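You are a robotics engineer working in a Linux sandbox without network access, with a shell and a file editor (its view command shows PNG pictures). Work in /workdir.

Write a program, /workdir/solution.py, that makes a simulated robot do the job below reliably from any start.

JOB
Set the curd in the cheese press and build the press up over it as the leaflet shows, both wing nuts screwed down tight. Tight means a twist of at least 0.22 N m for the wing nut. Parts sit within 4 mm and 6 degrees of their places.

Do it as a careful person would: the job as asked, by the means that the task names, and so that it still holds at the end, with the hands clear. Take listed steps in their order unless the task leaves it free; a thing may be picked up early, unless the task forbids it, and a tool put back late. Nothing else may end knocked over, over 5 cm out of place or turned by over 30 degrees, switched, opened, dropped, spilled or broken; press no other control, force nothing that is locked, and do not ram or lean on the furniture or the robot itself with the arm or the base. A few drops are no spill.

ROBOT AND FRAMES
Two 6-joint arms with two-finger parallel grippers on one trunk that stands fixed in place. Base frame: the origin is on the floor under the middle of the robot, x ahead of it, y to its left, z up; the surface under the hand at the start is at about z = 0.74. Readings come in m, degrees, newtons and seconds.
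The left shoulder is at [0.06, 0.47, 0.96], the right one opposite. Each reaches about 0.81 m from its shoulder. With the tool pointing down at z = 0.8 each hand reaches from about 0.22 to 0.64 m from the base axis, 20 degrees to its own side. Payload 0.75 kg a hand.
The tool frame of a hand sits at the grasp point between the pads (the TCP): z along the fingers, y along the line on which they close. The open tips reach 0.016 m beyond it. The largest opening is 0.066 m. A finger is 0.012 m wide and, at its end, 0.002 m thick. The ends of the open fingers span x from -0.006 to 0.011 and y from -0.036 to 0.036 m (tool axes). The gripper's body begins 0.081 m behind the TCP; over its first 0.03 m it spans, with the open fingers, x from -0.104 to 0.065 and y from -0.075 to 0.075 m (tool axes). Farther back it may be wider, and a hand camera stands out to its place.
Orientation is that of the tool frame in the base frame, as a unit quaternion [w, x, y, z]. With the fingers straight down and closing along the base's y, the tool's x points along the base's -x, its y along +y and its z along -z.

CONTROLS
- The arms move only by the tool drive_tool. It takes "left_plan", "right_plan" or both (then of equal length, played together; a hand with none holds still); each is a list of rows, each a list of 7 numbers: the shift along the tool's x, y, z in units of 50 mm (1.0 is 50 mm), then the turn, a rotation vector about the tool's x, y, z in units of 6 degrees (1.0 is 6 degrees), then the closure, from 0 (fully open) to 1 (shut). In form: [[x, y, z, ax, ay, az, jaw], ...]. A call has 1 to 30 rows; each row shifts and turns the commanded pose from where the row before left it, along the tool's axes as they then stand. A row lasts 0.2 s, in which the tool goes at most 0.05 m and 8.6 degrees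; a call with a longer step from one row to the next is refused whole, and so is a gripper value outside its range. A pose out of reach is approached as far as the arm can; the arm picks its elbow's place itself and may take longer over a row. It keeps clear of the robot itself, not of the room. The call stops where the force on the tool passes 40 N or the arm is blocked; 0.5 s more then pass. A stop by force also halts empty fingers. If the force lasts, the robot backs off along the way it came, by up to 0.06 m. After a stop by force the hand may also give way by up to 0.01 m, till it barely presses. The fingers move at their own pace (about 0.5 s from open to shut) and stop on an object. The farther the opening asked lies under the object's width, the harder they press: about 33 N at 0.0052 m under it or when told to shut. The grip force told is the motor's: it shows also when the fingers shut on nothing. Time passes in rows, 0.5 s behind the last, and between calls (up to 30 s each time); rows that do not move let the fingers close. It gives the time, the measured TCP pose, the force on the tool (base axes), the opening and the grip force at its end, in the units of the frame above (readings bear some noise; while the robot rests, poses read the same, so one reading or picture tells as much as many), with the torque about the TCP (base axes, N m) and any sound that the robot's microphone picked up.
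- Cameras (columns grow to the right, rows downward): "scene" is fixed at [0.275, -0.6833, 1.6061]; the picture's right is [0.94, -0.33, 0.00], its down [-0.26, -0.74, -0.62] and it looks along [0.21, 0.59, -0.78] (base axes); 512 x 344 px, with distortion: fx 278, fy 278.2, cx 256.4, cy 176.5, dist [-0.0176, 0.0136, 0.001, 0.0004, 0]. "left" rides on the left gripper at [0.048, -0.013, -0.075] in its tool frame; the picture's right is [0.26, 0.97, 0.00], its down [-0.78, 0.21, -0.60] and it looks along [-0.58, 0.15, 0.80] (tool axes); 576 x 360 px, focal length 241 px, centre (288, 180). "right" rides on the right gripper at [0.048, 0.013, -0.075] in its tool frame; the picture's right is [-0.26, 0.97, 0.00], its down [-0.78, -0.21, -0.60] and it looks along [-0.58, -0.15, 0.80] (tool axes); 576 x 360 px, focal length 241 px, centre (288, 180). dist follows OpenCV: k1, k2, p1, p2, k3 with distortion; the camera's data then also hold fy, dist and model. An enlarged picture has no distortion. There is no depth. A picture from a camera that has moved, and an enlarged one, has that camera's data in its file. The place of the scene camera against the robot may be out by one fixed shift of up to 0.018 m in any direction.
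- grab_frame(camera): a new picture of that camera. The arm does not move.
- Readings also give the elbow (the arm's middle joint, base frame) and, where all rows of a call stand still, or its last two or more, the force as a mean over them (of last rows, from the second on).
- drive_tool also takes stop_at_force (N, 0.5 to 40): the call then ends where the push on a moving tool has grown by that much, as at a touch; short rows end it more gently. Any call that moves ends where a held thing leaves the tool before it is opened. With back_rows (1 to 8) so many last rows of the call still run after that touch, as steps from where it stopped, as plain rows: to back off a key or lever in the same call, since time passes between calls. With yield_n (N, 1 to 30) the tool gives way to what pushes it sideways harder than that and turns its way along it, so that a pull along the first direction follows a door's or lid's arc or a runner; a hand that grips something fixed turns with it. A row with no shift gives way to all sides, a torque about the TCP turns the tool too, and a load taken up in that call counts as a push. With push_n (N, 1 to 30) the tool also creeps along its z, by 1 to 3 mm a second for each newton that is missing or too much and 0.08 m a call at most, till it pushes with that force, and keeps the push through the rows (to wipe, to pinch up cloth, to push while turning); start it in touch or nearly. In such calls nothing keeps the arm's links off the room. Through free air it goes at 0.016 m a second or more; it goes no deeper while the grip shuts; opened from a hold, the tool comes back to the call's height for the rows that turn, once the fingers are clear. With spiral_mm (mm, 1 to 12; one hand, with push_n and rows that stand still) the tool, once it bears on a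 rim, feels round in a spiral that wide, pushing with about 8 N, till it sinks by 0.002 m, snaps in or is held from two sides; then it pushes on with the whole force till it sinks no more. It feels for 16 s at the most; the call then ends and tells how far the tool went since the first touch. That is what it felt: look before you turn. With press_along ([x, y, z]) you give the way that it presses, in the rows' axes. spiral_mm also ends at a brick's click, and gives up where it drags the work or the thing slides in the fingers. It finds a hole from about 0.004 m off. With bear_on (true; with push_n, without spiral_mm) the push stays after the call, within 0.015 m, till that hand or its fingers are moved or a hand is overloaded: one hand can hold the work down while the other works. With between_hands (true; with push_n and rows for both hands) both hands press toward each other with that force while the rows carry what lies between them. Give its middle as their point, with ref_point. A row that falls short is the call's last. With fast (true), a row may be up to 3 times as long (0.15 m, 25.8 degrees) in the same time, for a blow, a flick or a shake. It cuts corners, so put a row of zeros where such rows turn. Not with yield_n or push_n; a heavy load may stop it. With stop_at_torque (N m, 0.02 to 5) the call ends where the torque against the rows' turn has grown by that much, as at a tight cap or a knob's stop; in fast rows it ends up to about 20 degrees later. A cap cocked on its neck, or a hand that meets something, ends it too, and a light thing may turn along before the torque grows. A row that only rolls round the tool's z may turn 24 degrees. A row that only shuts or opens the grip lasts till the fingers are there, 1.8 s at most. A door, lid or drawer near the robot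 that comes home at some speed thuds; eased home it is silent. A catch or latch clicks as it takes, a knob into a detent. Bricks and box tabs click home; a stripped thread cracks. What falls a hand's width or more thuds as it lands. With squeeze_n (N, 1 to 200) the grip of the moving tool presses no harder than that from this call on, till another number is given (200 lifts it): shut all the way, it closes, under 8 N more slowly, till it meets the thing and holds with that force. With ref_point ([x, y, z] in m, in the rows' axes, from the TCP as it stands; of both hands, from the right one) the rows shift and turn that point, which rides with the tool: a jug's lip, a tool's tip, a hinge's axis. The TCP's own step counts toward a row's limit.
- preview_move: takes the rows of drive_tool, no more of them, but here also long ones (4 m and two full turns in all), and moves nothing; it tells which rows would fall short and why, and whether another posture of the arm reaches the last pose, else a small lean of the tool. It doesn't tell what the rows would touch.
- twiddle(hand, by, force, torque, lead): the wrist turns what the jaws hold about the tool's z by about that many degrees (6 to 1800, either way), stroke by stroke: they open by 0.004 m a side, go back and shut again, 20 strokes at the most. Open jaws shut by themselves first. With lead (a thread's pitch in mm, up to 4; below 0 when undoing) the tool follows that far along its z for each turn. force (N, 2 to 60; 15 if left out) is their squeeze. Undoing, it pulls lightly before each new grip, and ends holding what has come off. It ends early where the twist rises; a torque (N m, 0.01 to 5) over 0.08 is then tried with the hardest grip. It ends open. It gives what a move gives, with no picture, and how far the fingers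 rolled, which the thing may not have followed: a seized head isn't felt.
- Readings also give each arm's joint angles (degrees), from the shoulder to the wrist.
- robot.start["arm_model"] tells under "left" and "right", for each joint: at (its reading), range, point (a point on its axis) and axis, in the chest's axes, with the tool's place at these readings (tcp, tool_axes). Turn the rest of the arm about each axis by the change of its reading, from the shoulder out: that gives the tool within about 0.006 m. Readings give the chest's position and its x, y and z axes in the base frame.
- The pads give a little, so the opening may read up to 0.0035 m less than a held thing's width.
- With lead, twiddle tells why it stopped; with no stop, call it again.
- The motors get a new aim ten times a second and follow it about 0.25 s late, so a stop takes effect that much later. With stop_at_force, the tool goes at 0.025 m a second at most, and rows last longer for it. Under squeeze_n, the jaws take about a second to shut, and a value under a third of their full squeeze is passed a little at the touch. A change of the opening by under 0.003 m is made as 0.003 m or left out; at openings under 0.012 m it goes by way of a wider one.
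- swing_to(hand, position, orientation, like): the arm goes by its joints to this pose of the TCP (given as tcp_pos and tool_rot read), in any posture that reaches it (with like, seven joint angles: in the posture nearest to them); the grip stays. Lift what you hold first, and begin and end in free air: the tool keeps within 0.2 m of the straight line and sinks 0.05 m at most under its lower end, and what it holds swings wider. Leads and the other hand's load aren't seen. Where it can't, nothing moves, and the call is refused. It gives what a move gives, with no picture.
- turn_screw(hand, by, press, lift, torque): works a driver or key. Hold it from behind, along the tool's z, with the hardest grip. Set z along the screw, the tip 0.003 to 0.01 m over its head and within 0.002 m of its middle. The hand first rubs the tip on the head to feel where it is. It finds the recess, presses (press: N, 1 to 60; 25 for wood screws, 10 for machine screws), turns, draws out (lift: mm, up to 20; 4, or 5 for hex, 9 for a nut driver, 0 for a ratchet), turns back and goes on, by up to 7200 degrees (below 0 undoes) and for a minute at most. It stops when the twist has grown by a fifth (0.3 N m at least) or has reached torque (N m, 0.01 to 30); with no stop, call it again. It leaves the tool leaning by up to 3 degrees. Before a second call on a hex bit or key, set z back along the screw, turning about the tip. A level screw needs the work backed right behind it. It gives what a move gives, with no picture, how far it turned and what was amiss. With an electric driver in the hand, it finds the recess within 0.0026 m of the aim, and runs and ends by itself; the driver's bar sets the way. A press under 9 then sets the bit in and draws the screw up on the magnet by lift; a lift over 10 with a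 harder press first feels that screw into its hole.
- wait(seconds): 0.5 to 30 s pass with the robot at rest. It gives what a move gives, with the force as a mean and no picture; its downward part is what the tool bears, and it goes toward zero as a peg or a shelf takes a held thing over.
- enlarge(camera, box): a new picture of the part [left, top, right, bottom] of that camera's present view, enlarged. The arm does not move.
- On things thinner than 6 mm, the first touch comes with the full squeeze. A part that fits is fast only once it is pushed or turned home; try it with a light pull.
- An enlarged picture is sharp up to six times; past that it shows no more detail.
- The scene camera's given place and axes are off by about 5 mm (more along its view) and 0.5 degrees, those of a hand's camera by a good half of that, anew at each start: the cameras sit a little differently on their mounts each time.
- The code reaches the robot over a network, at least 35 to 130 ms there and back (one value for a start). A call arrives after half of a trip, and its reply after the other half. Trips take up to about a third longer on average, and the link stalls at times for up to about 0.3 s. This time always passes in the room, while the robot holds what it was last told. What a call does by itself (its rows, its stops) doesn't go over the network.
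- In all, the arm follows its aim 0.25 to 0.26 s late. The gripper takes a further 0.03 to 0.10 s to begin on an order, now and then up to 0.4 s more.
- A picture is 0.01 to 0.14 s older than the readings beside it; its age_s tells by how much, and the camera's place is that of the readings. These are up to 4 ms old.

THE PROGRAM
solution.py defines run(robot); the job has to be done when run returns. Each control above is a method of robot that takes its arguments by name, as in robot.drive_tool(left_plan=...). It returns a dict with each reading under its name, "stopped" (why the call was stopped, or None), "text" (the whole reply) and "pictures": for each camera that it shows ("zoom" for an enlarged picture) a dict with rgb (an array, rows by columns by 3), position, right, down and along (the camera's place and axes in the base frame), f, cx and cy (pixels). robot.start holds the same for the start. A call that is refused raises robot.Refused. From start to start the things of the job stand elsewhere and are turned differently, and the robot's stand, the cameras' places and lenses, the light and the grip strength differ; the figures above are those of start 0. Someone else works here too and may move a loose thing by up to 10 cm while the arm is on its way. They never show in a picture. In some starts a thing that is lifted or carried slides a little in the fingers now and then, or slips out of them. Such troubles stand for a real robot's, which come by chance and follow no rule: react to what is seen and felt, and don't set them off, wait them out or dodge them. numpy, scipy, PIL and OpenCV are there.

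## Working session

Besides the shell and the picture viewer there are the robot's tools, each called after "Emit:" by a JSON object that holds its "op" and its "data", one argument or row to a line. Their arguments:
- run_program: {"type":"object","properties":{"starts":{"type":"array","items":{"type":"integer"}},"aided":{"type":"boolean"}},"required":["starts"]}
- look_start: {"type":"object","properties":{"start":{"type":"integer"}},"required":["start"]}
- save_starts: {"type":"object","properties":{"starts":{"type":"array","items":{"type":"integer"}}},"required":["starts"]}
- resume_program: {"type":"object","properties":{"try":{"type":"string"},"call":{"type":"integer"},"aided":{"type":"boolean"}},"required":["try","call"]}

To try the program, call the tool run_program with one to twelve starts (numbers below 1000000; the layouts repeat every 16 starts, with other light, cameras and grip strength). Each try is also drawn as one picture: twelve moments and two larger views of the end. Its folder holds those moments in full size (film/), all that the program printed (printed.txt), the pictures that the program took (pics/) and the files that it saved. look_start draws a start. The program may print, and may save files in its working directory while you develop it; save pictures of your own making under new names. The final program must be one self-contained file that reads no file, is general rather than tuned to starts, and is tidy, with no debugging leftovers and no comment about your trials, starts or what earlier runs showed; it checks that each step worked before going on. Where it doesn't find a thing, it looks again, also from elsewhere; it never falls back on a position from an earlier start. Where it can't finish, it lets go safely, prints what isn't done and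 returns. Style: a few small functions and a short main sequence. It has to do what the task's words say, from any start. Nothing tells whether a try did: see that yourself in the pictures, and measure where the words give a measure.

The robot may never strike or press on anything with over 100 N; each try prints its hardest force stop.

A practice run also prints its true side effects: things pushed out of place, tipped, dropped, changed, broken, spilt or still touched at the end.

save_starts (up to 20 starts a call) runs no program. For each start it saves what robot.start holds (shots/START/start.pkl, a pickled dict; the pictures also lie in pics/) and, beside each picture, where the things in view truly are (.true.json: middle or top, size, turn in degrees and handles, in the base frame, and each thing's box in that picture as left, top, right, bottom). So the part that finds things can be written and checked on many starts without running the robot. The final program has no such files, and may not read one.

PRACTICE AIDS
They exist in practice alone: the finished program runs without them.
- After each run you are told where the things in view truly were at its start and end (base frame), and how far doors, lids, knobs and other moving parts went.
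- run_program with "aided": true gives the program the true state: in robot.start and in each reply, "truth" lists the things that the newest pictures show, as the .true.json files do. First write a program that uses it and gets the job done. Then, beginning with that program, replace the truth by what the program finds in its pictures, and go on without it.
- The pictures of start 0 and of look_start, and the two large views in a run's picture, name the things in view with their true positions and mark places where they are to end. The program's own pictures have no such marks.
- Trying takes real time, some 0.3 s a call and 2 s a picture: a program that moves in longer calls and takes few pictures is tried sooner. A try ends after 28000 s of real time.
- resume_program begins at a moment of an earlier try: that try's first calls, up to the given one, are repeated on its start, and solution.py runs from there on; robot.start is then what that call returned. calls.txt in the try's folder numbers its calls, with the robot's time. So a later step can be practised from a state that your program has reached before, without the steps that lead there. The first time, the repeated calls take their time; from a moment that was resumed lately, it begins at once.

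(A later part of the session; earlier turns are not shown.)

```bash
cd /workdir; cat src/c_scan.py src/d_kin.py src/e_arm.py src/f_cal.py
```

```text
# ---------------------------------------------------------------- searching the table

TABLE_TOP = np.array([(0.14, -0.64), (0.78, 0.64)])
WOODEN = ("board", "base", "bar")


class Mosaic:
    """The edges that some views show, laid on level planes over the table."""

    def __init__(self, views, area, pitch):
        self.views, self.pitch, self.layers = views, pitch, {}
        self.area = np.array([np.min(area, 0), np.max(area, 0)])[:, :2]
        self.low, self.size = self.area[0], ((self.area[1] - self.area[0]) / pitch).astype(int)
        self.fields = [self.levelled(view) for view in views]

    def levelled(self, view):
        """The view's edges as they would run on a level plane, and where its screens leave the table in sight."""
        pixels, grain = view.pixels(), view.grain @ [1, 1j]
        normals = np.stack([np.sqrt(grain).real, np.sqrt(grain).imag], -1)
        normals = np.dstack([normals, -(normals * (pixels - view.centre)).sum(-1) / view.focal]) @ view.camera[:2, :3].T
        grain = abs(grain) * (unit(normals) @ [1, 1j]) ** 2
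        rays = view.ray(pixels[3::6, 3::6])
        spots = view.eye + rays * (TABLE + 0.03 - view.eye[2]) / np.minimum(rays[..., 2:], -0.1)
        seen = cv2.resize(view.shows(spots, 0).astype(np.float32), view.size)
        blur = 0.6 * self.pitch * view.focal / np.median(length(spots - view.eye))
        return cv2.GaussianBlur((np.dstack([grain.real, grain.imag, 1 + 0 * seen]) * seen[..., None]).astype(np.float32), (0, 0), blur)

    def layer(self, level):
        """The edges on the plane that lies so many pitches above the table: row after row, twice over."""
        if level not in self.layers:
            plane = np.c_[np.eye(4, 2) * self.pitch, [*self.low, TABLE + level * self.pitch, 1]]
            total = np.zeros((*self.size[::-1], 3), np.float32)
            for view, field in zip(self.views, self.fields):
                lens = np.c_[np.eye(3, 2) * view.focal, [*view.centre, 1]]
                total += cv2.warpPerspective(field, lens @ inverse(view.camera)[:3] @ plane, self.size,
                                             flags=cv2.WARP_INVERSE_MAP + cv2.INTER_LINEAR)
            self.layers[level] = np.tile((total[..., :2] / (total[..., 2:] + 0.3)).reshape(-1, 2).T, 2).copy()
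        return self.layers[level]

    def scores(self, kind, stance, height):
        """How well a thing's level edges, as seen from above, suit each spot of a plane at the height."""
        groups = [(((points + (height - TABLE) * Z) / self.pitch).round().astype(int), grains) for points, grains in level_edges(kind, *stance)]
        return math.prod(self.agreement(*group) for group in groups) ** (1 / len(groups))

    def agreement(self, cells, grains):
        total = np.zeros(self.size.prod(), np.float32)
        for (x, y, level), grain in zip(cells, grains / abs(grains).sum()):
            start = (y * self.size[0] + x) % len(total)
            for edges, share in zip(self.layer(level), (grain.real, grain.imag)):
                cv2.scaleAdd(edges[start:start + len(total)], share, total, total)
        return np.maximum(total, 0).reshape(self.size[::-1])

    def candidates(self, kind, stances, height, count):
        """The likeliest poses of a thing on a plane at the height, each in one of the stances."""
        top, choice = np.zeros(self.size[::-1], np.float32), np.zeros(self.size[::-1], int)
        for index, stance in enumerate(stances):
            scores = self.scores(kind, stance, height)
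            choice[scores > top], top = index, np.maximum(scores, top)
        peaks = best([(top[y, x], x, y) for y, x in np.argwhere((top == ndimage.maximum_filter(top, 7)) & (top > 0))], count)
        return [(score, shift(*self.low + self.pitch * np.array([x, y]), height) @ resting(kind, *stances[choice[y, x]]))
                for score, x, y in peaks]


@functools.cache
def resting(kind, yaw, lean=0, roll=0):
    """A thing's pose on a level plane in a stance: upright, or leaning with its middle over the origin."""
    pose = turn(Z, yaw) @ turn(Y, lean) @ turn(Z, roll) @ shift(*-np.mean(bounds(SHAPES[kind]), axis=0))
    return shift(0, 0, -apply(pose, edge_points(kind))[:, 2].min()) @ pose if lean else turn(Z, yaw)


@functools.cache
def level_edges(kind, *stance):
    """Points on the edges that a thing shows from above, and how they run there. In two groups: lengthwise and across."""
    solids, pose = SHAPES[kind], resting(kind, *stance)
    spacing = max(2 * MM, length(np.subtract(*bounds(solids))) / 25)
    marked = MARKS.get(kind, solids) if tilt(pose) > 45 else solids
    edges = [edge for solid in marked for edge in solid.edges(apply(inverse(pose), 9 * Z), spacing)]
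    points, ways = (np.concatenate(part) for part in zip(*edges))
    points, ways = apply(pose, points), ways @ pose[:3, :3].T
    weights = sum(1.0 - hidden(solids, pose, points, Z + 0.4 * side, -0.1 * MM) for side in (X, -X, Y, -Y))
    keep = (weights > 1) & (abs(ways[:, 2]) < 0.7)
    points, grains = points[keep], -weights[keep] * (unit(ways[keep, :2]) @ [1, 1j]) ** 2
    lengthwise = ((grains * np.conj(grains.sum() + 1e-3)).real > 0) | (marked is not solids)
    return [(points[group], grains[group]) for group in (lengthwise, ~lengthwise) if group.any()]


def stances(kind, odd=False):
    """Families of the stances (yaw, lean, roll) in which a thing may rest: the usual ones, or also those propped on something."""
    yaws = {"base": range(0, 180, 3), "leaflet": range(0, 180, 3), "board": range(0, 360, 3), "bar": range(0, 180, 2),
            "nut": range(0, 180, 15)}.get(kind, [0])
    leans = {"block": [(90, 0)], "spring": [(90, 0)], "nut": [(90, -20), (90, 0), (90, 20)]}.get(kind, [])
    if odd:
        leans = {"spring": [(90, 0), (70, 0), (50, 0)], "washer": [(20, 0), (40, 0)],
                 "nut": itertools.product((70, 90, 110, 130), (-44, -22, 0, 22, 44))}.get(kind, leans)
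    return [[(yaw,) for yaw in yaws], *([(yaw, *lean) for yaw in range(0, 360, 12)] for lean in leans)]


def clutter(view):
    """For each pixel: how many clear edges of all directions lie round it, and how much of that ground is free.
    The screens' edges do not count, and only the broad faces of wooden ones are free."""
    far = view.eye + view.ray(view.pixels()[2::4, 2::4]).reshape(-1, 3)
    taken = screened([thing for thing in view.screens if thing.kind not in WOODEN], far, view.eye, 4 * MM)
    for thing in view.screens:
        for solid in thing.solids if thing.kind in WOODEN else ():
            taken |= hidden([solid], thing.pose, far, view.eye, 2.5 * MM) > hidden([solid], thing.pose, far, view.eye, -3.5 * MM)
    free = cv2.resize(np.float32(~taken).reshape(view.size[1] // 4, -1), view.size)[..., None]
    grain, blur = view.grain * length(view.grain)[..., None] ** 3 * free, 0.008 * view.focal / (view.eye[2] - TABLE)
    busy = cv2.GaussianBlur(length(grain), (0, 0), blur) - length(cv2.GaussianBlur(grain, (0, 0), blur))
    return np.dstack([busy, cv2.GaussianBlur(free, (0, 0), blur)])


def busy_spots(views, things):
    """Places on the table or on the things at which something else seems to lie, with scores: the clearest first."""
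    grid = np.array(list(itertools.product(*(np.arange(*ends, 5 * MM) for ends in TABLE_TOP.T), [0])))
    spots = np.concatenate([grid[(gaps(grid[:, None] + (level - MM) * Z, 0, things) < 0) | (level == TABLE)] + (level + 8 * MM) * Z
                            for level in levels(things, TABLE_TOP)])
    spots, total = spots[gaps(spots[:, None], 0, things) > 4 * MM], 0
    for view in views:
        total += view.shows(spots)[:, None] * sample(clutter(view), view.project(spots))
    scores = total[:, 0] / (total[:, 1] + 0.5)
    while scores.max() > 0:
        spot = spots[scores.argmax()]
        yield scores.max(), spot
        scores[length(spots - spot) < 0.025] = 0


def levels(things, area):
    """The heights of the table and of the wooden things' tops that reach into an area."""
    tops = [apply(thing.pose, solid.corners) for thing in things if thing.kind in WOODEN for solid in thing.solids if isinstance(solid, Block)]
    near = [top for top in tops if (top.max(0)[:2] > area[0]).all() and (top.min(0)[:2] < area[1]).all()]
    return sorted({TABLE, *(round(top[:, 2].max(), 3) for top in near)})


# ---------------------------------------------------------------- the arms' kinematics (joint angles in degrees)

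SHOULDERS = {"left": np.array([0.06, 0.47, 0.96]), "right": np.array([0.06, -0.47, 0.96])}
UPPER_ARM, FOREARM, HAND = 0.3058, 0.3, 0.1997
JOINTS = [(Z, 0), (Y, UPPER_ARM), (Y, FOREARM), (Z, 0), (Y, 0), (Z, HAND)]


def turns(axis, degrees):
    """Rotation matrices about one axis for an array of angles."""
    across, angles = np.cross(np.eye(3), axis), np.radians(degrees)[..., None, None]
    return np.eye(3) + np.sin(angles) * across + (1 - np.cos(angles)) * across @ across


def links(shoulder, angles):
    """The pose at the end of each link, for one set of angles or an array of them. The last is the tool's."""
    pose, poses = np.tile(shift(*shoulder), (*np.shape(angles)[:-1], 1, 1)), []
    for (axis, reach), angle in zip(JOINTS, np.moveaxis(angles, -1, 0)):
        pose = pose.copy()
        pose[..., :3, :3] = pose[..., :3, :3] @ turns(axis, angle)
        pose[..., :3, 3] += reach * pose[..., :3, 2]
        poses.append(pose)
    return poses


def angles_for(shoulder, poses):
    """The joint angles that give tool poses, elbow up. Out of reach, the arm is stretched toward them."""
    wrist = poses[..., :3, 3] - HAND * poses[..., :3, 2] - shoulder
    span = np.clip(length(wrist), 0.05, UPPER_ARM + FOREARM)
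    waist = np.degrees(np.arctan2(wrist[..., 1], wrist[..., 0]))
    elbow = np.arccos(np.clip((span ** 2 - UPPER_ARM ** 2 - FOREARM ** 2) / (2 * UPPER_ARM * FOREARM), -1, 1))
    lean = (np.arctan2(length(wrist[..., :2]), wrist[..., 2])
            - np.arctan2(FOREARM * np.sin(elbow), UPPER_ARM + FOREARM * np.cos(elbow)))
    rest = np.swapaxes(turns(Z, waist) @ turns(Y, np.degrees(lean + elbow)), -1, -2) @ poses[..., :3, :3]
    roll, spin = np.arctan2(rest[..., 1, 2], rest[..., 0, 2]), np.arctan2(rest[..., 2, 1], -rest[..., 2, 0])
    pitch = np.arccos(np.clip(rest[..., 2, 2], -1, 1))
    return np.stack([waist, *np.degrees([lean, elbow, roll, pitch, spin])], -1)


# ---------------------------------------------------------------- an arm

# What sets the true hand apart from its readings: offsets of the six joints (degrees), a shift of the shoulder,
# and a step of the camera on its mount.
FLAW_SPREAD = np.r_[1.5, 1.5, 1.5, 3, 3, 3, 3 * MM, 3 * MM, 1 * MM, [5 * MM] * 3, [0.25] * 3]


def play(angles):
    """How far each joint trails its aim, through friction."""
    return np.array([0.3, 0.45 + 0.4 * abs(math.sin(math.radians(angles[1]))), 0.38, 0.08, 0.15, 0.15])


def in_steps(shoulder, corners, stride):
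    """Joint angles along straight lines between the corners, so close that the tool goes a stride (m) at most.
    The elbow goes slowly when it is nearly straight, where its drag reads as a great force."""
    path = []
    for start, end in zip(corners, corners[1:]):
        poses = links(shoulder, np.linspace(start, end, 9))[-1]
        spins = Rotation.from_matrix(poses[1:, :3, :3] @ np.swapaxes(poses[:-1, :3, :3], 1, 2)).magnitude()
        count = max(8 * length(np.diff(poses[:, :3, 3], axis=0)).max() / stride, abs(end - start)[2] / max(0.12 * min(start[2], end[2]), 2),
                    8 * np.degrees(spins).max() / min(300 * stride + 2, 7 + 30 * stride))
        path.extend(np.linspace(start, end, int(count) + 2)[1:])


class Arm:
    """One arm with its gripper and camera. Poses and angles are true ones, unless they are called readings."""

    def __init__(self, robot, side):
        self.robot, self.side, self.flaws, self.sightings = robot, side, 0 * FLAW_SPREAD, []
        self.closure, self.load, self.sag, self.floor = 0.0, None, np.zeros(6), TABLE
        self.rest = shift(*SHOULDERS[side]) @ turn(Z, -75 * np.sign(SHOULDERS[side][1])) @ shift(0.21, 0, 0.14) @ turn(Y, 180)
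        self.read(robot.start)
        self.aim = self.readings

    def read(self, reply):
        pose = shift(*reply[self.side + "_tcp_pos"])
        pose[:3, :3] = Rotation.from_quat(np.roll(reply[self.side + "_tool_rot"], -1)).as_matrix()
        self.readings, self.opening = angles_for(SHOULDERS[self.side], pose), reply[self.side + "_opening"]
        self.force, self.torque = (np.array(reply[self.side + name]) for name in ("_force", "_torque"))
        self.reply = reply
        if self.load:
            self.load[0].pose = self.pose @ self.load[1]

    @property
    def shoulder(self):
        return SHOULDERS[self.side] + self.flaws[6:9]

    @property
    def angles(self):
        return self.readings + self.flaws[:6]

    @property
    def pose(self):
        return links(self.shoulder, self.angles)[-1]

    def body(self):
        poses = links(self.shoulder, self.angles)
        return [Thing("hand", poses[5], PALM + fingers(self.opening) + knuckles(self.opening)),
                *(Thing("limb", pose, [Tube(45, -300, 0)]) for pose in poses[1:3])]

    def camera(self, readings, flaws):
        tool = links(SHOULDERS[self.side] + flaws[6:9], readings + flaws[:6])[-1]
        return tool @ nudged(camera_mount(self.side), flaws[9:])

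    def send(self, orders, **options):
        """Plays rows, each given as joint readings to aim at and a closure. Tells whether nothing stopped the arm."""
        for first in range(0, len(orders), 30):
            rows = []
            for aim, self.closure in orders[first:first + 30]:
                before, after = links(self.shoulder, np.array([self.aim, aim]))[-1]
                step = step_between(np.eye(4), inverse(before) @ after).round(7)
                rows.append([float(value) for value in (*step[:3] / 0.05, *step[3:] / 6, self.closure)])
                self.aim = aim
            self.read(self.robot.drive_tool(**{self.side + "_plan": rows}, **options))
            if self.reply["stopped"]:
                self.aim = self.readings
                if self.load and "left the tool" in self.reply["stopped"]:
                    thing, self.load = self.load[0], None
                    raise lost(thing, "slipped out of the fingers")
                return False
        return True

    def drive(self, corners, stride, learn=0.6, **options):
        """Goes through the corners (joint angles), each joint's aim leading it by its play.
        Of what it misses them by, it takes a share for the arm's sag; in touch with things that share is to be 0."""
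        corners = np.array(corners) - self.flaws[:6]
        corners[:, 2] = np.maximum(corners[:, 2], 11)
        aims, reached, ways = [self.aim], self.readings, np.zeros(6)
        for wanted in in_steps(self.shoulder, [self.readings, *corners], stride):
            moves = abs(wanted - reached) > 0.06
            ways, reached = np.where(moves, np.sign(wanted - reached), ways), np.where(moves, wanted, reached)
            aims.append(reached + ways * play(reached) - self.sag)
        aims = [aim for pair in zip(aims, aims[1:]) for aim in in_steps(self.shoulder, pair, 0.048)]
        done = self.send([(aim, self.closure) for aim in aims], **options)
        if done:
            self.sag = np.clip(self.sag + learn * (self.readings - reached), -3, 3)
        return done

    def glide(self, poses, stride=0.01, **options):
        """Goes in straight lines from where the tool is through the poses."""
        path = []
        for start, end in zip([self.pose, *poses], poses):
            step = step_between(start, end)
            count = int(max(length(step[:3]) / stride, length(step[3:]) / 4)) + 1
            path += [nudged(start, step * part / count) for part in range(1, count + 1)]
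        corners = angles_for(self.shoulder, np.array(path))
        if abs(np.diff(corners, axis=0, prepend=[self.angles])).max() > 40 or corners[:, 2].min() < 3:
            raise Trouble(f"the {self.side} arm cannot go straight there")
        return self.drive(corners, 0.02, **options)

    def settle(self, pose, within=1.2 * MM):
        """Brings the tool to the pose in free air, most exactly in the level."""
        for learn in (0.5, 0.4, 0.3, 0.25, 0.2, 0.2):
            self.glide([pose], 0.006, learn=learn)
            if length(step_between(self.pose, pose) * [1, 1, 0.3, 0.4 * MM, 0.4 * MM, 0.4 * MM]) < within:
                break

    def grip(self, opening, **options):
        self.closure = 1 - min(opening / 0.066, 1)
        self.read(self.robot.drive_tool(**{self.side + "_plan": [[0] * 6 + [self.closure]] * 2}, **options))

    def view(self, points):
        """A picture, enlarged round the points."""
        view = enlarged(self.robot, self.side, self.camera(self.readings, self.flaws), FOCAL, FRAME, points)
        view.screens = [Thing("hand", self.pose, fingers(self.opening) + knuckles(self.opening))]
        return view


# ---------------------------------------------------------------- measuring the arms' flaws

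def sight_base(view, guess, doubt):
    """The base's pose in one view, if the guess is up to doubt (degrees) off; also its knowledge and match."""
    starts = [start for spin, rise in itertools.product(np.linspace(-doubt, doubt, 5), (-3, 0, 3))
              for start in slide(PLATE, shift(0, 0, rise * doubt * MM) @ guess @ turn(Z, spin), view, view.focal * doubt / 40, 2)]
    spread, fits = spread_of(5 * doubt, 5 * doubt, doubt, doubt), []
    for _, pose in best(starts, 4):
        pose, _ = refine(PLATE, pose, [view], spread, guess, (8, 6, 4, 3, 2))
        pose, knowledge = refine(BASE, pose, [view], spread, guess, (8, 6, 5, 4, 3, 2, 2))
        fits.append((match(BASE, pose, [view]), pose, knowledge))
    return best(fits)[0]


def sight_fingers(view, tool, opening):
    """The tool's pose as the fingers show it in one view; also its knowledge and match."""
    solids, view.screens = fingers(opening), [Thing("hand", tool, knuckles(opening))]
    ray = unit(place_of(tool) - view.eye)
    starts = [slide(solids, shift(*ray * depth) @ tool, view, view.focal / 9)[0] for depth in np.arange(-12, 13, 2) * MM]
    fits = [refine(solids, pose, [view], spread_of(5, 5, 0.4, 0.4), tool) for _, pose in best(starts, 3)]
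    return best([(match(solids, pose, [view]), pose, knowledge) for pose, knowledge in fits])[0]


def note_sighting(arm, view, pose, knowledge, of_base):
    doubt = np.linalg.inv(knowledge + np.eye(6)) + spread_of(0.3, 0.3, 0.1, 0.1) ** 2
    arm.sightings.append((of_base, arm.readings, view.camera, pose, np.linalg.cholesky(np.linalg.inv(doubt)).T))


def calibrate(arms, base):
    """Finds the arms' flaws and the base's pose that explain all sightings best. Gives the pose."""
    def unpack(values):
        return (values[3:].reshape(len(arms), -1) * FLAW_SPREAD,
                shift(*place_of(base)[:2] + 0.1 * values[:2], TABLE) @ turn(Z, heading(base) + 30 * values[2]))

    def misfits(values):
        flaws, pose = unpack(values)
        for arm, own in zip(arms, flaws):
            cameras = arm.camera(np.array([sighting[1] for sighting in arm.sightings]).reshape(-1, 6), own)
            for (of_base, _, believed, seen, weight), camera in zip(arm.sightings, cameras):
                relative = inverse(camera) @ pose if of_base else inverse(nudged(camera_mount(arm.side), own[9:]))
                yield weight @ step_between(seen, believed @ relative)

    fit = optimize.least_squares(lambda values: np.concatenate([values, *misfits(values)]),
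                                 np.zeros(3 + len(arms) * len(FLAW_SPREAD)), loss="soft_l1", ftol=1e-4)
    flaws, pose = unpack(fit.x)
    for arm, own in zip(arms, flaws):
        arm.flaws = own
    return pose
```

```bash
cd /workdir; cat src/g_plan.py src/h_move.py
```

```text
# ---------------------------------------------------------------- the scene, and ways through it

STAND = Thing("stand", np.eye(4), [box((-400, 178), (-700, 700), (0, 835)), *(Tube(85, 835, 1000, at=(60, y)) for y in (-470, 470))])
TABLE_END, BACK, LIFT, REGRIP = 0.635, 0.05, 0.035, 3
# How far back from a pose the hand needs room. As the arm is soft, its fingertips may come to rest on what a part lies on.
APPROACH, EXACTLY, NEARLY = (0.003, BACK / 2, BACK), (0,), (0.006,)


def arm_balls(arm, angles, openings, load=None):
    """For some postures: middles and radii of balls that fill the hand, the forearm and the hand's load."""
    balls, poses = hand_balls(arm.side), links(arm.shoulder, angles)
    if load:
        points = apply(load[1], skin_points(load[0].kind))
        balls = np.r_[balls, np.c_[points, np.zeros((len(points), 2))]]
    hand = balls[:, :3] + np.reshape(openings, (-1, 1, 1)) * balls[:, 4:] * Y
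    hand = hand @ np.swapaxes(poses[5][:, :3, :3], 1, 2) + poses[5][:, None, :3, 3]
    forearm = poses[2][:, None, :3, 3] - np.linspace(0, FOREARM, 7)[:, None] * poses[2][:, None, :3, 2]
    return np.concatenate([hand, forearm], 1), np.r_[balls[:, 3], [38 * MM] * 7]


def gaps(middles, radii, things):
    """For each set of balls, the least distance to the things, the robot's stand and the table's ends (0.05 m at most)."""
    gap = np.minimum(TABLE_END - abs(middles[..., 1]) - radii, 0.05)
    for thing in [STAND, *things]:
        local = apply(inverse(thing.pose), middles)
        low, high = bounds(thing.solids)
        near = ((local > low - 0.09) & (local < high + 0.09)).all(-1)
        for solid in thing.solids if near.any() else ():
            gap[near] = np.minimum(gap[near], solid.distance(local[near]) - np.broadcast_to(radii, gap.shape)[near])
    return gap.min(-1)


def strain(angles):
    """How awkward postures are: 0 for easy ones, infinite for those that will not do."""
    _, shoulder, elbow, roll, pitch, spin = np.moveaxis(angles, -1, 0)
    room = np.stack([shoulder + 60, 79 - shoulder, elbow - 14, 155 - elbow, 110 - abs(roll), pitch - 12, 122 - pitch,
                     168 - abs(spin)], -1)
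    cost = (np.maximum(1 - room / 15, 0) ** 2).sum(-1) + np.maximum(1.5 - elbow / 28, 0) ** 2 + (abs(roll) + abs(spin) / 3) / 300
    return np.where(room.min(-1) > 0, cost, np.inf)


def room(arm, angles, things):
    """For some postures: how far the arm and its load keep from the things and the arm's floor."""
    middles, radii = arm_balls(arm, angles, arm.opening, arm.load)
    things = without(things, arm.load and arm.load[0])
    return np.minimum(gaps(middles, radii, things), (middles[..., 2] - radii).min(-1) - arm.floor)


def route(arm, goal, things, margin):
    """Corners (joint angles) of a way to the goal that keeps the margin wherever its ends allow, or None."""
    def clear(start, end):
        path = in_steps(arm.shoulder, [start, end], 0.012)
        away = length(links(arm.shoulder, path)[-1][:, None, :3, 3] - ends[:, :3, 3])
        return (room(arm, path, things) > np.minimum((room_at_ends - 3 * MM + 0.15 * away).min(1), margin)).all()

    ends = links(arm.shoulder, np.array([arm.angles, goal]))[-1]
    room_at_ends = room(arm, np.array([arm.angles, goal]), things)
    shifts = [*np.outer(np.arange(0.04, 0.33, 0.04), Z), *CHANCE.uniform((-0.15, -0.15, 0), (0.1, 0.15, 0.35), (40, 3))]
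    stops = angles_for(arm.shoulder, np.array([arm.rest, *(shift(*by) @ end for end in ends for by in shifts)]))
    stops[:, 2] = np.maximum(stops[:, 2], 16)
    stops = np.r_[stops, (stops[0] + stops[1::3]) / 2]
    stops = np.r_[[arm.angles, goal], stops[np.isfinite(strain(stops)) & (room(arm, stops, things) > margin)]]
    costs, checked = length((stops[:, None] - stops) * [1, 1, 0.7, 0.3, 0.3, 0.1]) + 5, set()
    for _ in range(250):
        before, way = csgraph.dijkstra(costs, indices=0, return_predecessors=True)[1], [1]
        while way[0] > 0:
            way.insert(0, before[way[0]])
        if way[0] < 0:
            break
        blocked = next((leg for leg in zip(way, way[1:]) if leg not in checked and not clear(*stops[list(leg)])), None)
        if blocked is None:
            return stops[way[1:]]
        checked.update(itertools.takewhile(lambda leg: leg != blocked, zip(way, way[1:])))
        costs[blocked] = np.inf
    return None


# ---------------------------------------------------------------- grips

# The tool's pose in a part's frame, the part's width between the fingers, the opening to come with, and a drawback.
Grip = collections.namedtuple("Grip", "pose width opening drawback")


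def leaning(point, depth, width, most, drawback=0.0, frame=np.eye(4), easiest=0):
    """Grips that shut along the frame's y on a point that lies depth behind the tips (mm), at leans up to the most."""
    return [Grip(shift(*np.array(point) * MM) @ frame @ turn(Y, 180 + lean) @ shift(-3.7 * MM, 0, (depth - 16) * MM),
                 width * MM, (width + (8 if width == 41 else 12)) * MM, drawback + ((lean - easiest) / 45) ** 2)
            for lean in range(-most, most + 1, 10)]


GRIPS = {"dish": [grip for y in (-68.2, 68.2) for grip in leaning((0, y, 16), 8, 3.7, 50)],
         "hoop": [grip for y in (-47, 47) for grip in leaning((0, y, 65), 9, 4, 50)],
         "follower": leaning((0, 0, 22), 6, 20, 40),
         "block": leaning((0, 0, 35), 9, 43, 60),
         "bar": [grip for x in (-50, -25, 0, 25, 50) for skew in (0, -10, 10)
                 for grip in leaning((x, 0, 10.5), 6, 34, 10 if skew else 50, abs(x) / 100 + abs(skew) / 5, turn(X, skew))],
         "spring": leaning((0, 0, 28), 7, 18, 90, easiest=20),
         "washer": [*leaning((0, 0, 1.5), 4, 26, 60), *leaning((0, 0, 1.5), 1.5, 26, 30, 1.5)],
         "nut": [*leaning((0, 0, 15.5), 4, 41, 140), *leaning((0, 0, 15.5), 1.5, 41, 140, 2),
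                 *(grip for spin in (90, -90) for skew in (0, -25, 25)
                   for grip in leaning((5.5, 0, 5.5), 3.5, 11, 50, 2 + abs(skew) / 10, turn(X, skew) @ turn(Y, 90) @ turn(Z, spin)))]}


SPRING_FLIP = shift(0, 0, 40 * MM) @ turn(X, 180)


def look_alikes(kind, pose):
    """The poses in which a part fills the same space. On its way down a rod, a nut may be turned any way."""
    fixed = kind == "bar" or kind == "nut" and pose[2, 3] < TABLE + 0.19
    spins = [turn(Z, angle) for angle in range(0, 360, 180 if fixed else 15)]
    flips = [np.eye(4)] + [SPRING_FLIP] * (kind == "spring")
    return np.array([pose @ flip @ spin for flip in flips for spin in spins])


def tool_costs(arm, tools, openings, backs, rise, things):
    """How awkward tool poses are, if the hand needs room at some distances back along its axis, and to go up by rise."""
    angles = angles_for(arm.shoulder, np.array([*(tools @ shift(0, 0, -back) for back in backs),
                                                *(shift(0, 0, rise * part) @ tools for part in (0.5, 1))]))
    costs = strain(angles).max(0) + np.where((np.ptp(angles, axis=0).max(-1) < 70) & (abs(tools[..., 2, 1]) < 0.6), 0, np.inf)
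    fit = np.isfinite(costs)
    if fit.any():
        middles, radii = arm_balls(arm, angles[:, fit].reshape(-1, 6), np.tile(np.broadcast_to(openings, fit.shape)[fit], len(angles)))
        gap = gaps(middles, radii, things).reshape(len(angles), -1).min(0)
        above = (middles[..., 2] - radii).min(-1)[:len(gap)] - TABLE
        costs[fit] += np.where((gap > 0.5 * MM) & (above > -1.5 * MM), 2 * np.exp(-abs(gap) / (5 * MM)), np.inf)
        costs[fit] += np.maximum(1 - above / MM, 0) + 5 * tools[fit][:, 2, 1] ** 2
    return costs


def holding_costs(arm, kind, pose, backs, rise, things, grips):
    """For each grip and each way to hold a part with it at the pose: how awkward that is, and the tool's pose."""
    tools = look_alikes(kind, pose) @ np.array([grip.pose for grip in grips])[:, None]
    return tool_costs(arm, tools, [[grip.opening] for grip in grips], backs, rise, things), tools


def resting_places(kind, things):
    """Poses on free spots of the table, where a part can be gripped anew."""
    spots = np.array(list(itertools.product(np.arange(0.24, 0.58, 0.02), np.arange(-0.5, 0.51, 0.02), [TABLE])))
    stances = [turn(Z, yaw) for yaw in range(0, 180, 30 if kind in ("bar", "nut") else 180)]
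    stances += [resting(kind, yaw, 90) for yaw in range(0, 360, 45) if kind in ("nut", "spring")]
    places = []
    for stance in stances:
        points = spots[:, None] + apply(stance, outer_points(kind)[::1 + len(outer_points(kind)) // 40])
        free = spots[(gaps(points, 0, things) > 25 * MM) & (points[..., 0].min(1) > 0.22)]
        for home in [(0.3, 0), (0.36, -0.3), (0.36, 0.3), (0.3, 0), (0.3, 0), (0.5, -0.45)] * (1 if len(stances) > 1 else 3):
            if len(free):
                places.append(shift(*free[length(free[:, :2] - home).argmin()]) @ stance)
                free = free[length(free[:, :2] - places[-1][:2, 3]) > 0.06]
    return places


def lift_for(thing, things):
    """How far a part has to go straight up to be free of the press."""
    rises, press = np.arange(LIFT, 0.2, 0.01), [other for other in without(things, thing) if other.fitted]
    return rises[np.argmax(gaps(apply(thing.pose, outer_points(thing.kind)) + rises[:, None, None] * Z, 0, press) > 0.015)]


def costs_at(arms, kind, pose, backs, rise, things):
    """For each arm and grip: how awkward it is to hold a part at the pose."""
    return np.concatenate([holding_costs(arm, kind, pose, backs, rise, things, GRIPS[kind])[0].min(1) for arm in arms])


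def next_move(arms, thing, goal, rise, things, tries=0):
    """The first of the easiest moves that bring a part to the goal: the arm, its grip and the stopover, if there is one.
    The more tries there have been, the more the choice is left to chance."""
    kind, grips, others = thing.kind, GRIPS[thing.kind], without(things, thing)
    out_of_sight = [max(10 * np.sign(arm.shoulder[1]) * grip.pose[1, 3], 0) for arm in arms for grip in grips]
    drawbacks = np.tile([grip.drawback for grip in grips], len(arms)) + out_of_sight + CHANCE.uniform(0, tries / 3, len(out_of_sight))
    askew = np.tile([np.inf if abs(grip.pose[2, 1]) > 0.01 else 0 for grip in grips], len(arms))
    first = costs_at(arms, kind, thing.pose, APPROACH, lift_for(thing, things), things)
    places, costs = [goal], [2.5 * costs_at(arms, kind, goal, EXACTLY, rise, others) + askew]
    if (first + drawbacks + costs[0]).min() > REGRIP + 2:
        places += resting_places(kind, others)
        costs += [costs_at(arms, kind, pose, APPROACH, LIFT, others) for pose in places[1:]]
    costs, to_go = np.array(costs), np.r_[0, np.full(len(places) - 1, np.inf)]
    for _ in range(3):
        to_go[1:] = (costs[1:] + drawbacks + (costs + to_go[:, None]).min(0)).min(1) + REGRIP + tries / 2
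    totals = first + drawbacks + costs + to_go[:, None]
    if not np.isfinite(totals.min()):
        return None
    place, choice = np.unravel_index(totals.argmin(), totals.shape)
    return arms[choice // len(grips)], grips[choice % len(grips)], places[place] if place else None


# ---------------------------------------------------------------- moving and looking

class Bench:
    """The arms and all that is known to stand on the table."""

    def __init__(self, robot):
        self.robot, self.arms, self.things, self.base = robot, [Arm(robot, side) for side in SHOULDERS], [], None
        self.tries = collections.Counter()

    def other(self, arm):
        return self.arms[1 - self.arms.index(arm)]

    def around(self, arm):
        return self.things + self.other(arm).body()

    def all(self, kind):
        return [thing for thing in self.things if thing.kind == kind]

    def keep_above(self, height):
        """Has the arms travel above whatever may stand unseen, up to this height over the table."""
        for arm in self.arms:
            arm.floor = TABLE + height

    def move_press(self, pose):
        """Notes a new pose of the base, and so of all that is fitted to it."""
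        motion = on_table(pose) @ inverse(self.base.pose)
        for thing in self.things:
            if thing.fitted:
                thing.pose = motion @ thing.pose


def on_table(pose):
    return shift(*place_of(pose)[:2], TABLE) @ turn(Z, heading(pose))


def travel(bench, arm, poses):
    """Takes the tool to the first of the poses that has a clear way, the slower the narrower that is. Gives that pose."""
    for pose, margin in itertools.product(poses, (0.03, 0.017, 0.009)):
        way = route(arm, angles_for(arm.shoulder, pose), bench.around(arm), margin)
        if way is not None:
            if not arm.drive(np.repeat(way, 2, axis=0), 1.2 * margin):
                raise Trouble(f"the {arm.side} arm was stopped on its way")
            return pose
    raise Trouble(f"the {arm.side} arm found no clear way")


def raise_hand(arm, rise):
    arm.drive(angles_for(arm.shoulder, np.array([shift(0, 0, part) @ arm.pose for part in np.linspace(0, rise, 6)[1:]])), 0.02)


def park(bench, arm):
    if length(place_of(arm.rest - arm.pose)) > 0.03:
        travel(bench, arm, [arm.rest])


def go(bench, arm, poses):
    """Travels when the other arm has made room."""
    park(bench, bench.other(arm))
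    return travel(bench, arm, poses)


def vantages(arm, points, things, distances, slopes, count):
    """Tool poses, unlike each other, from which the camera sees most of the points past the things.
    It looks down on them from within the given distances and slopes (degrees)."""
    tries = 4000
    slope, compass = np.radians(CHANCE.uniform((slopes[0], 0), (slopes[1], 360), (tries, 2))).T
    along = -np.c_[np.cos(slope) * np.cos(compass), np.cos(slope) * np.sin(compass), np.sin(slope)]
    right, away = unit(np.cross(along, CHANCE.normal(size=(tries, 3)))), CHANCE.uniform(*distances, tries)
    cameras = np.tile(np.eye(4), (tries, 1, 1))
    cameras[:, :3] = np.stack([right, np.cross(along, right), along, points.mean(0) - along * away[:, None]], -1)
    tools = cameras @ inverse(camera_mount(arm.side) @ turn(X, 14))
    angles = angles_for(arm.shoulder, tools)
    costs, chosen = strain(angles) + 2 * away + np.maximum(abs(angles[:, 0]) - 50, 0) / 15, []
    fit = np.flatnonzero(np.isfinite(costs))
    if len(fit):
        covered = screened(things, np.tile(points, (len(fit), 1)), np.repeat(cameras[fit, :3, 3], len(points), 0), MM)
        costs[fit] += np.where(room(arm, angles[fit], things) > 0.04, 6 * covered.reshape(len(fit), -1).mean(1), np.inf)
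    while len(chosen) < count and np.isfinite(costs.min()):
        chosen.append(costs.argmin())
        costs += np.exp(-length((angles - angles[chosen[-1]]) / 120) ** 2) + 4 * np.exp(-2 * length(along - along[chosen[-1]]) ** 2)
    return tools[chosen]


def nearest_arm(bench, point):
    return min(bench.arms, key=lambda arm: length(arm.shoulder - point))


def look(bench, arm, points):
    """An enlarged view of the points."""
    view = arm.view(points)
    view.screens += [STAND, *bench.around(arm)]
    return view


def views_of(bench, *things, margin=0.02):
    """Close views of each of the things from two sides. The first of them is seen best."""
    first, views = things[0], []
    arm, near = nearest_arm(bench, place_of(first.pose)), 0.16 + 0.5 * length(np.subtract(*bounds(first.solids)))
    tools = vantages(arm, points_on(first), without(bench.around(arm), first), (near, near + 0.25), (35, 85), 6)
    for side in (1, 0):
        go(bench, arm, tools[side::2])
        views += [look(bench, arm, corners_of(thing, margin)) for thing in things[::-1]]
    return views


# ---------------------------------------------------------------- taking and setting down

def tools_for(bench, arm, thing, pose, backs, rise, grip):
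    """The easiest tool poses that have a part in the grip at the pose."""
    around = bench.things if pose is thing.pose else without(bench.things, thing)
    (costs,), (tools,) = holding_costs(arm, thing.kind, pose, backs, rise, around, [grip])
    return tools[np.argsort(costs)[:min(np.isfinite(costs).sum(), 5)]]


def present_grip(arm):
    return Grip(inverse(arm.load[1]), arm.opening, arm.opening + 0.011, 0)


def carry(bench, arm, pose, depth, rise):
    """Brings the load to rise above a pose or a look-alike of it, in which it can go on down by the depth. Gives that pose."""
    thing, held = arm.load
    tools = tools_for(bench, arm, thing, shift(0, 0, -depth) @ pose, NEARLY, depth + rise, present_grip(arm))
    pose = shift(0, 0, -rise) @ go(bench, arm, shift(0, 0, depth + rise) @ tools) @ held
    if pose[2, 2] < -0.9:
        pose, thing.pose, arm.load = pose @ SPRING_FLIP, thing.pose @ SPRING_FLIP, (thing, held @ SPRING_FLIP)
    look_at_load(bench, arm, 1.5, (0, -10, 10))
    return pose


def take(bench, arm, thing, grip):
    """Grips a part, after a last look at it, and lifts it."""
    lift = lift_for(thing, bench.things)
    tools = tools_for(bench, arm, thing, thing.pose, APPROACH, lift, grip)
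    arm.grip(grip.opening)
    tool = go(bench, arm, tools @ shift(0, 0, -BACK)) @ shift(0, 0, BACK)
    for back in (0.02, 0.012):
        score, pose = locate(thing, [thing.pose], [look(bench, arm, corners_of(thing, 0.012))], spread_of(3, 0.7, 0.5, 4))
        if score < 0.8 * LEAST_MATCH[thing.kind]:
            raise lost(thing)
        if thing.kind not in ("bar", "nut"):
            pose = pose @ turn(Z, -step_between(np.eye(4), inverse(thing.pose) @ pose)[5])
        tool, thing.pose = pose @ inverse(thing.pose) @ tool, pose
        arm.settle(tool @ shift(0, 0, -back), 1.5 * MM)
    arm.glide([tool @ shift(0, 0, MM)], 0.006, learn=0)
    off = step_between(np.eye(4), inverse(tool) @ arm.pose) * [1, 0, 1, 0, 1, 0]
    arm.grip(0, squeeze_n=200)
    if abs(arm.opening - grip.width + 1.5 * MM) > 3.5 * MM:
        let_go(arm, grip.opening, LIFT)
        raise lost(thing, "was missed by the fingers")
    arm.load = thing, inverse(grip.pose @ nudged(np.eye(4), off))
    arm.glide([shift(0, 0, lift + 0.005) @ tool])


def let_go(arm, opening, rise):
    arm.load = None
    arm.grip(opening)
    raise_hand(arm, rise)


def set_down(bench, arm, pose):
    """Puts the load on the table."""
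    thing, pose = arm.load[0], carry(bench, arm, pose, 0, LIFT)
    arm.settle(shift(0, 0, 6 * MM) @ pose @ inverse(arm.load[1]), 1.5 * MM)
    arm.glide([pose @ inverse(arm.load[1])], 0.003, learn=0)
    let_go(arm, present_grip(arm).opening, LIFT)
    thing.pose = pose


def look_at_load(bench, arm, slip, swings=(0,)):
    """Measures how the part has shifted (by about slip, in mm), swung or slid down between the fingers. Gives its match."""
    thing, axes, pads = arm.load[0], arm.pose[:3, :3], arm.pose @ shift(0.0037, 0, 0.012)
    shifts, spins = axes * [slip, 0.4, slip] * MM, axes * [1, 5, 1]
    spread = np.block([[shifts, np.cross(np.radians(spins.T), place_of(thing.pose - pads)).T], [0 * spins, spins]])
    guesses = [shift(0, 0, -sunk * slip * MM) @ pads @ turn(Y, swing) @ inverse(pads) @ thing.pose
               for sunk in (0, 2.5, 5) for swing in swings]
    score, pose = locate(thing, guesses, [look(bench, arm, corners_of(thing, 0.01))], spread)
    if score > 0.25:
        thing.pose, arm.load = pose, (thing, inverse(arm.pose) @ pose)
    return score
```

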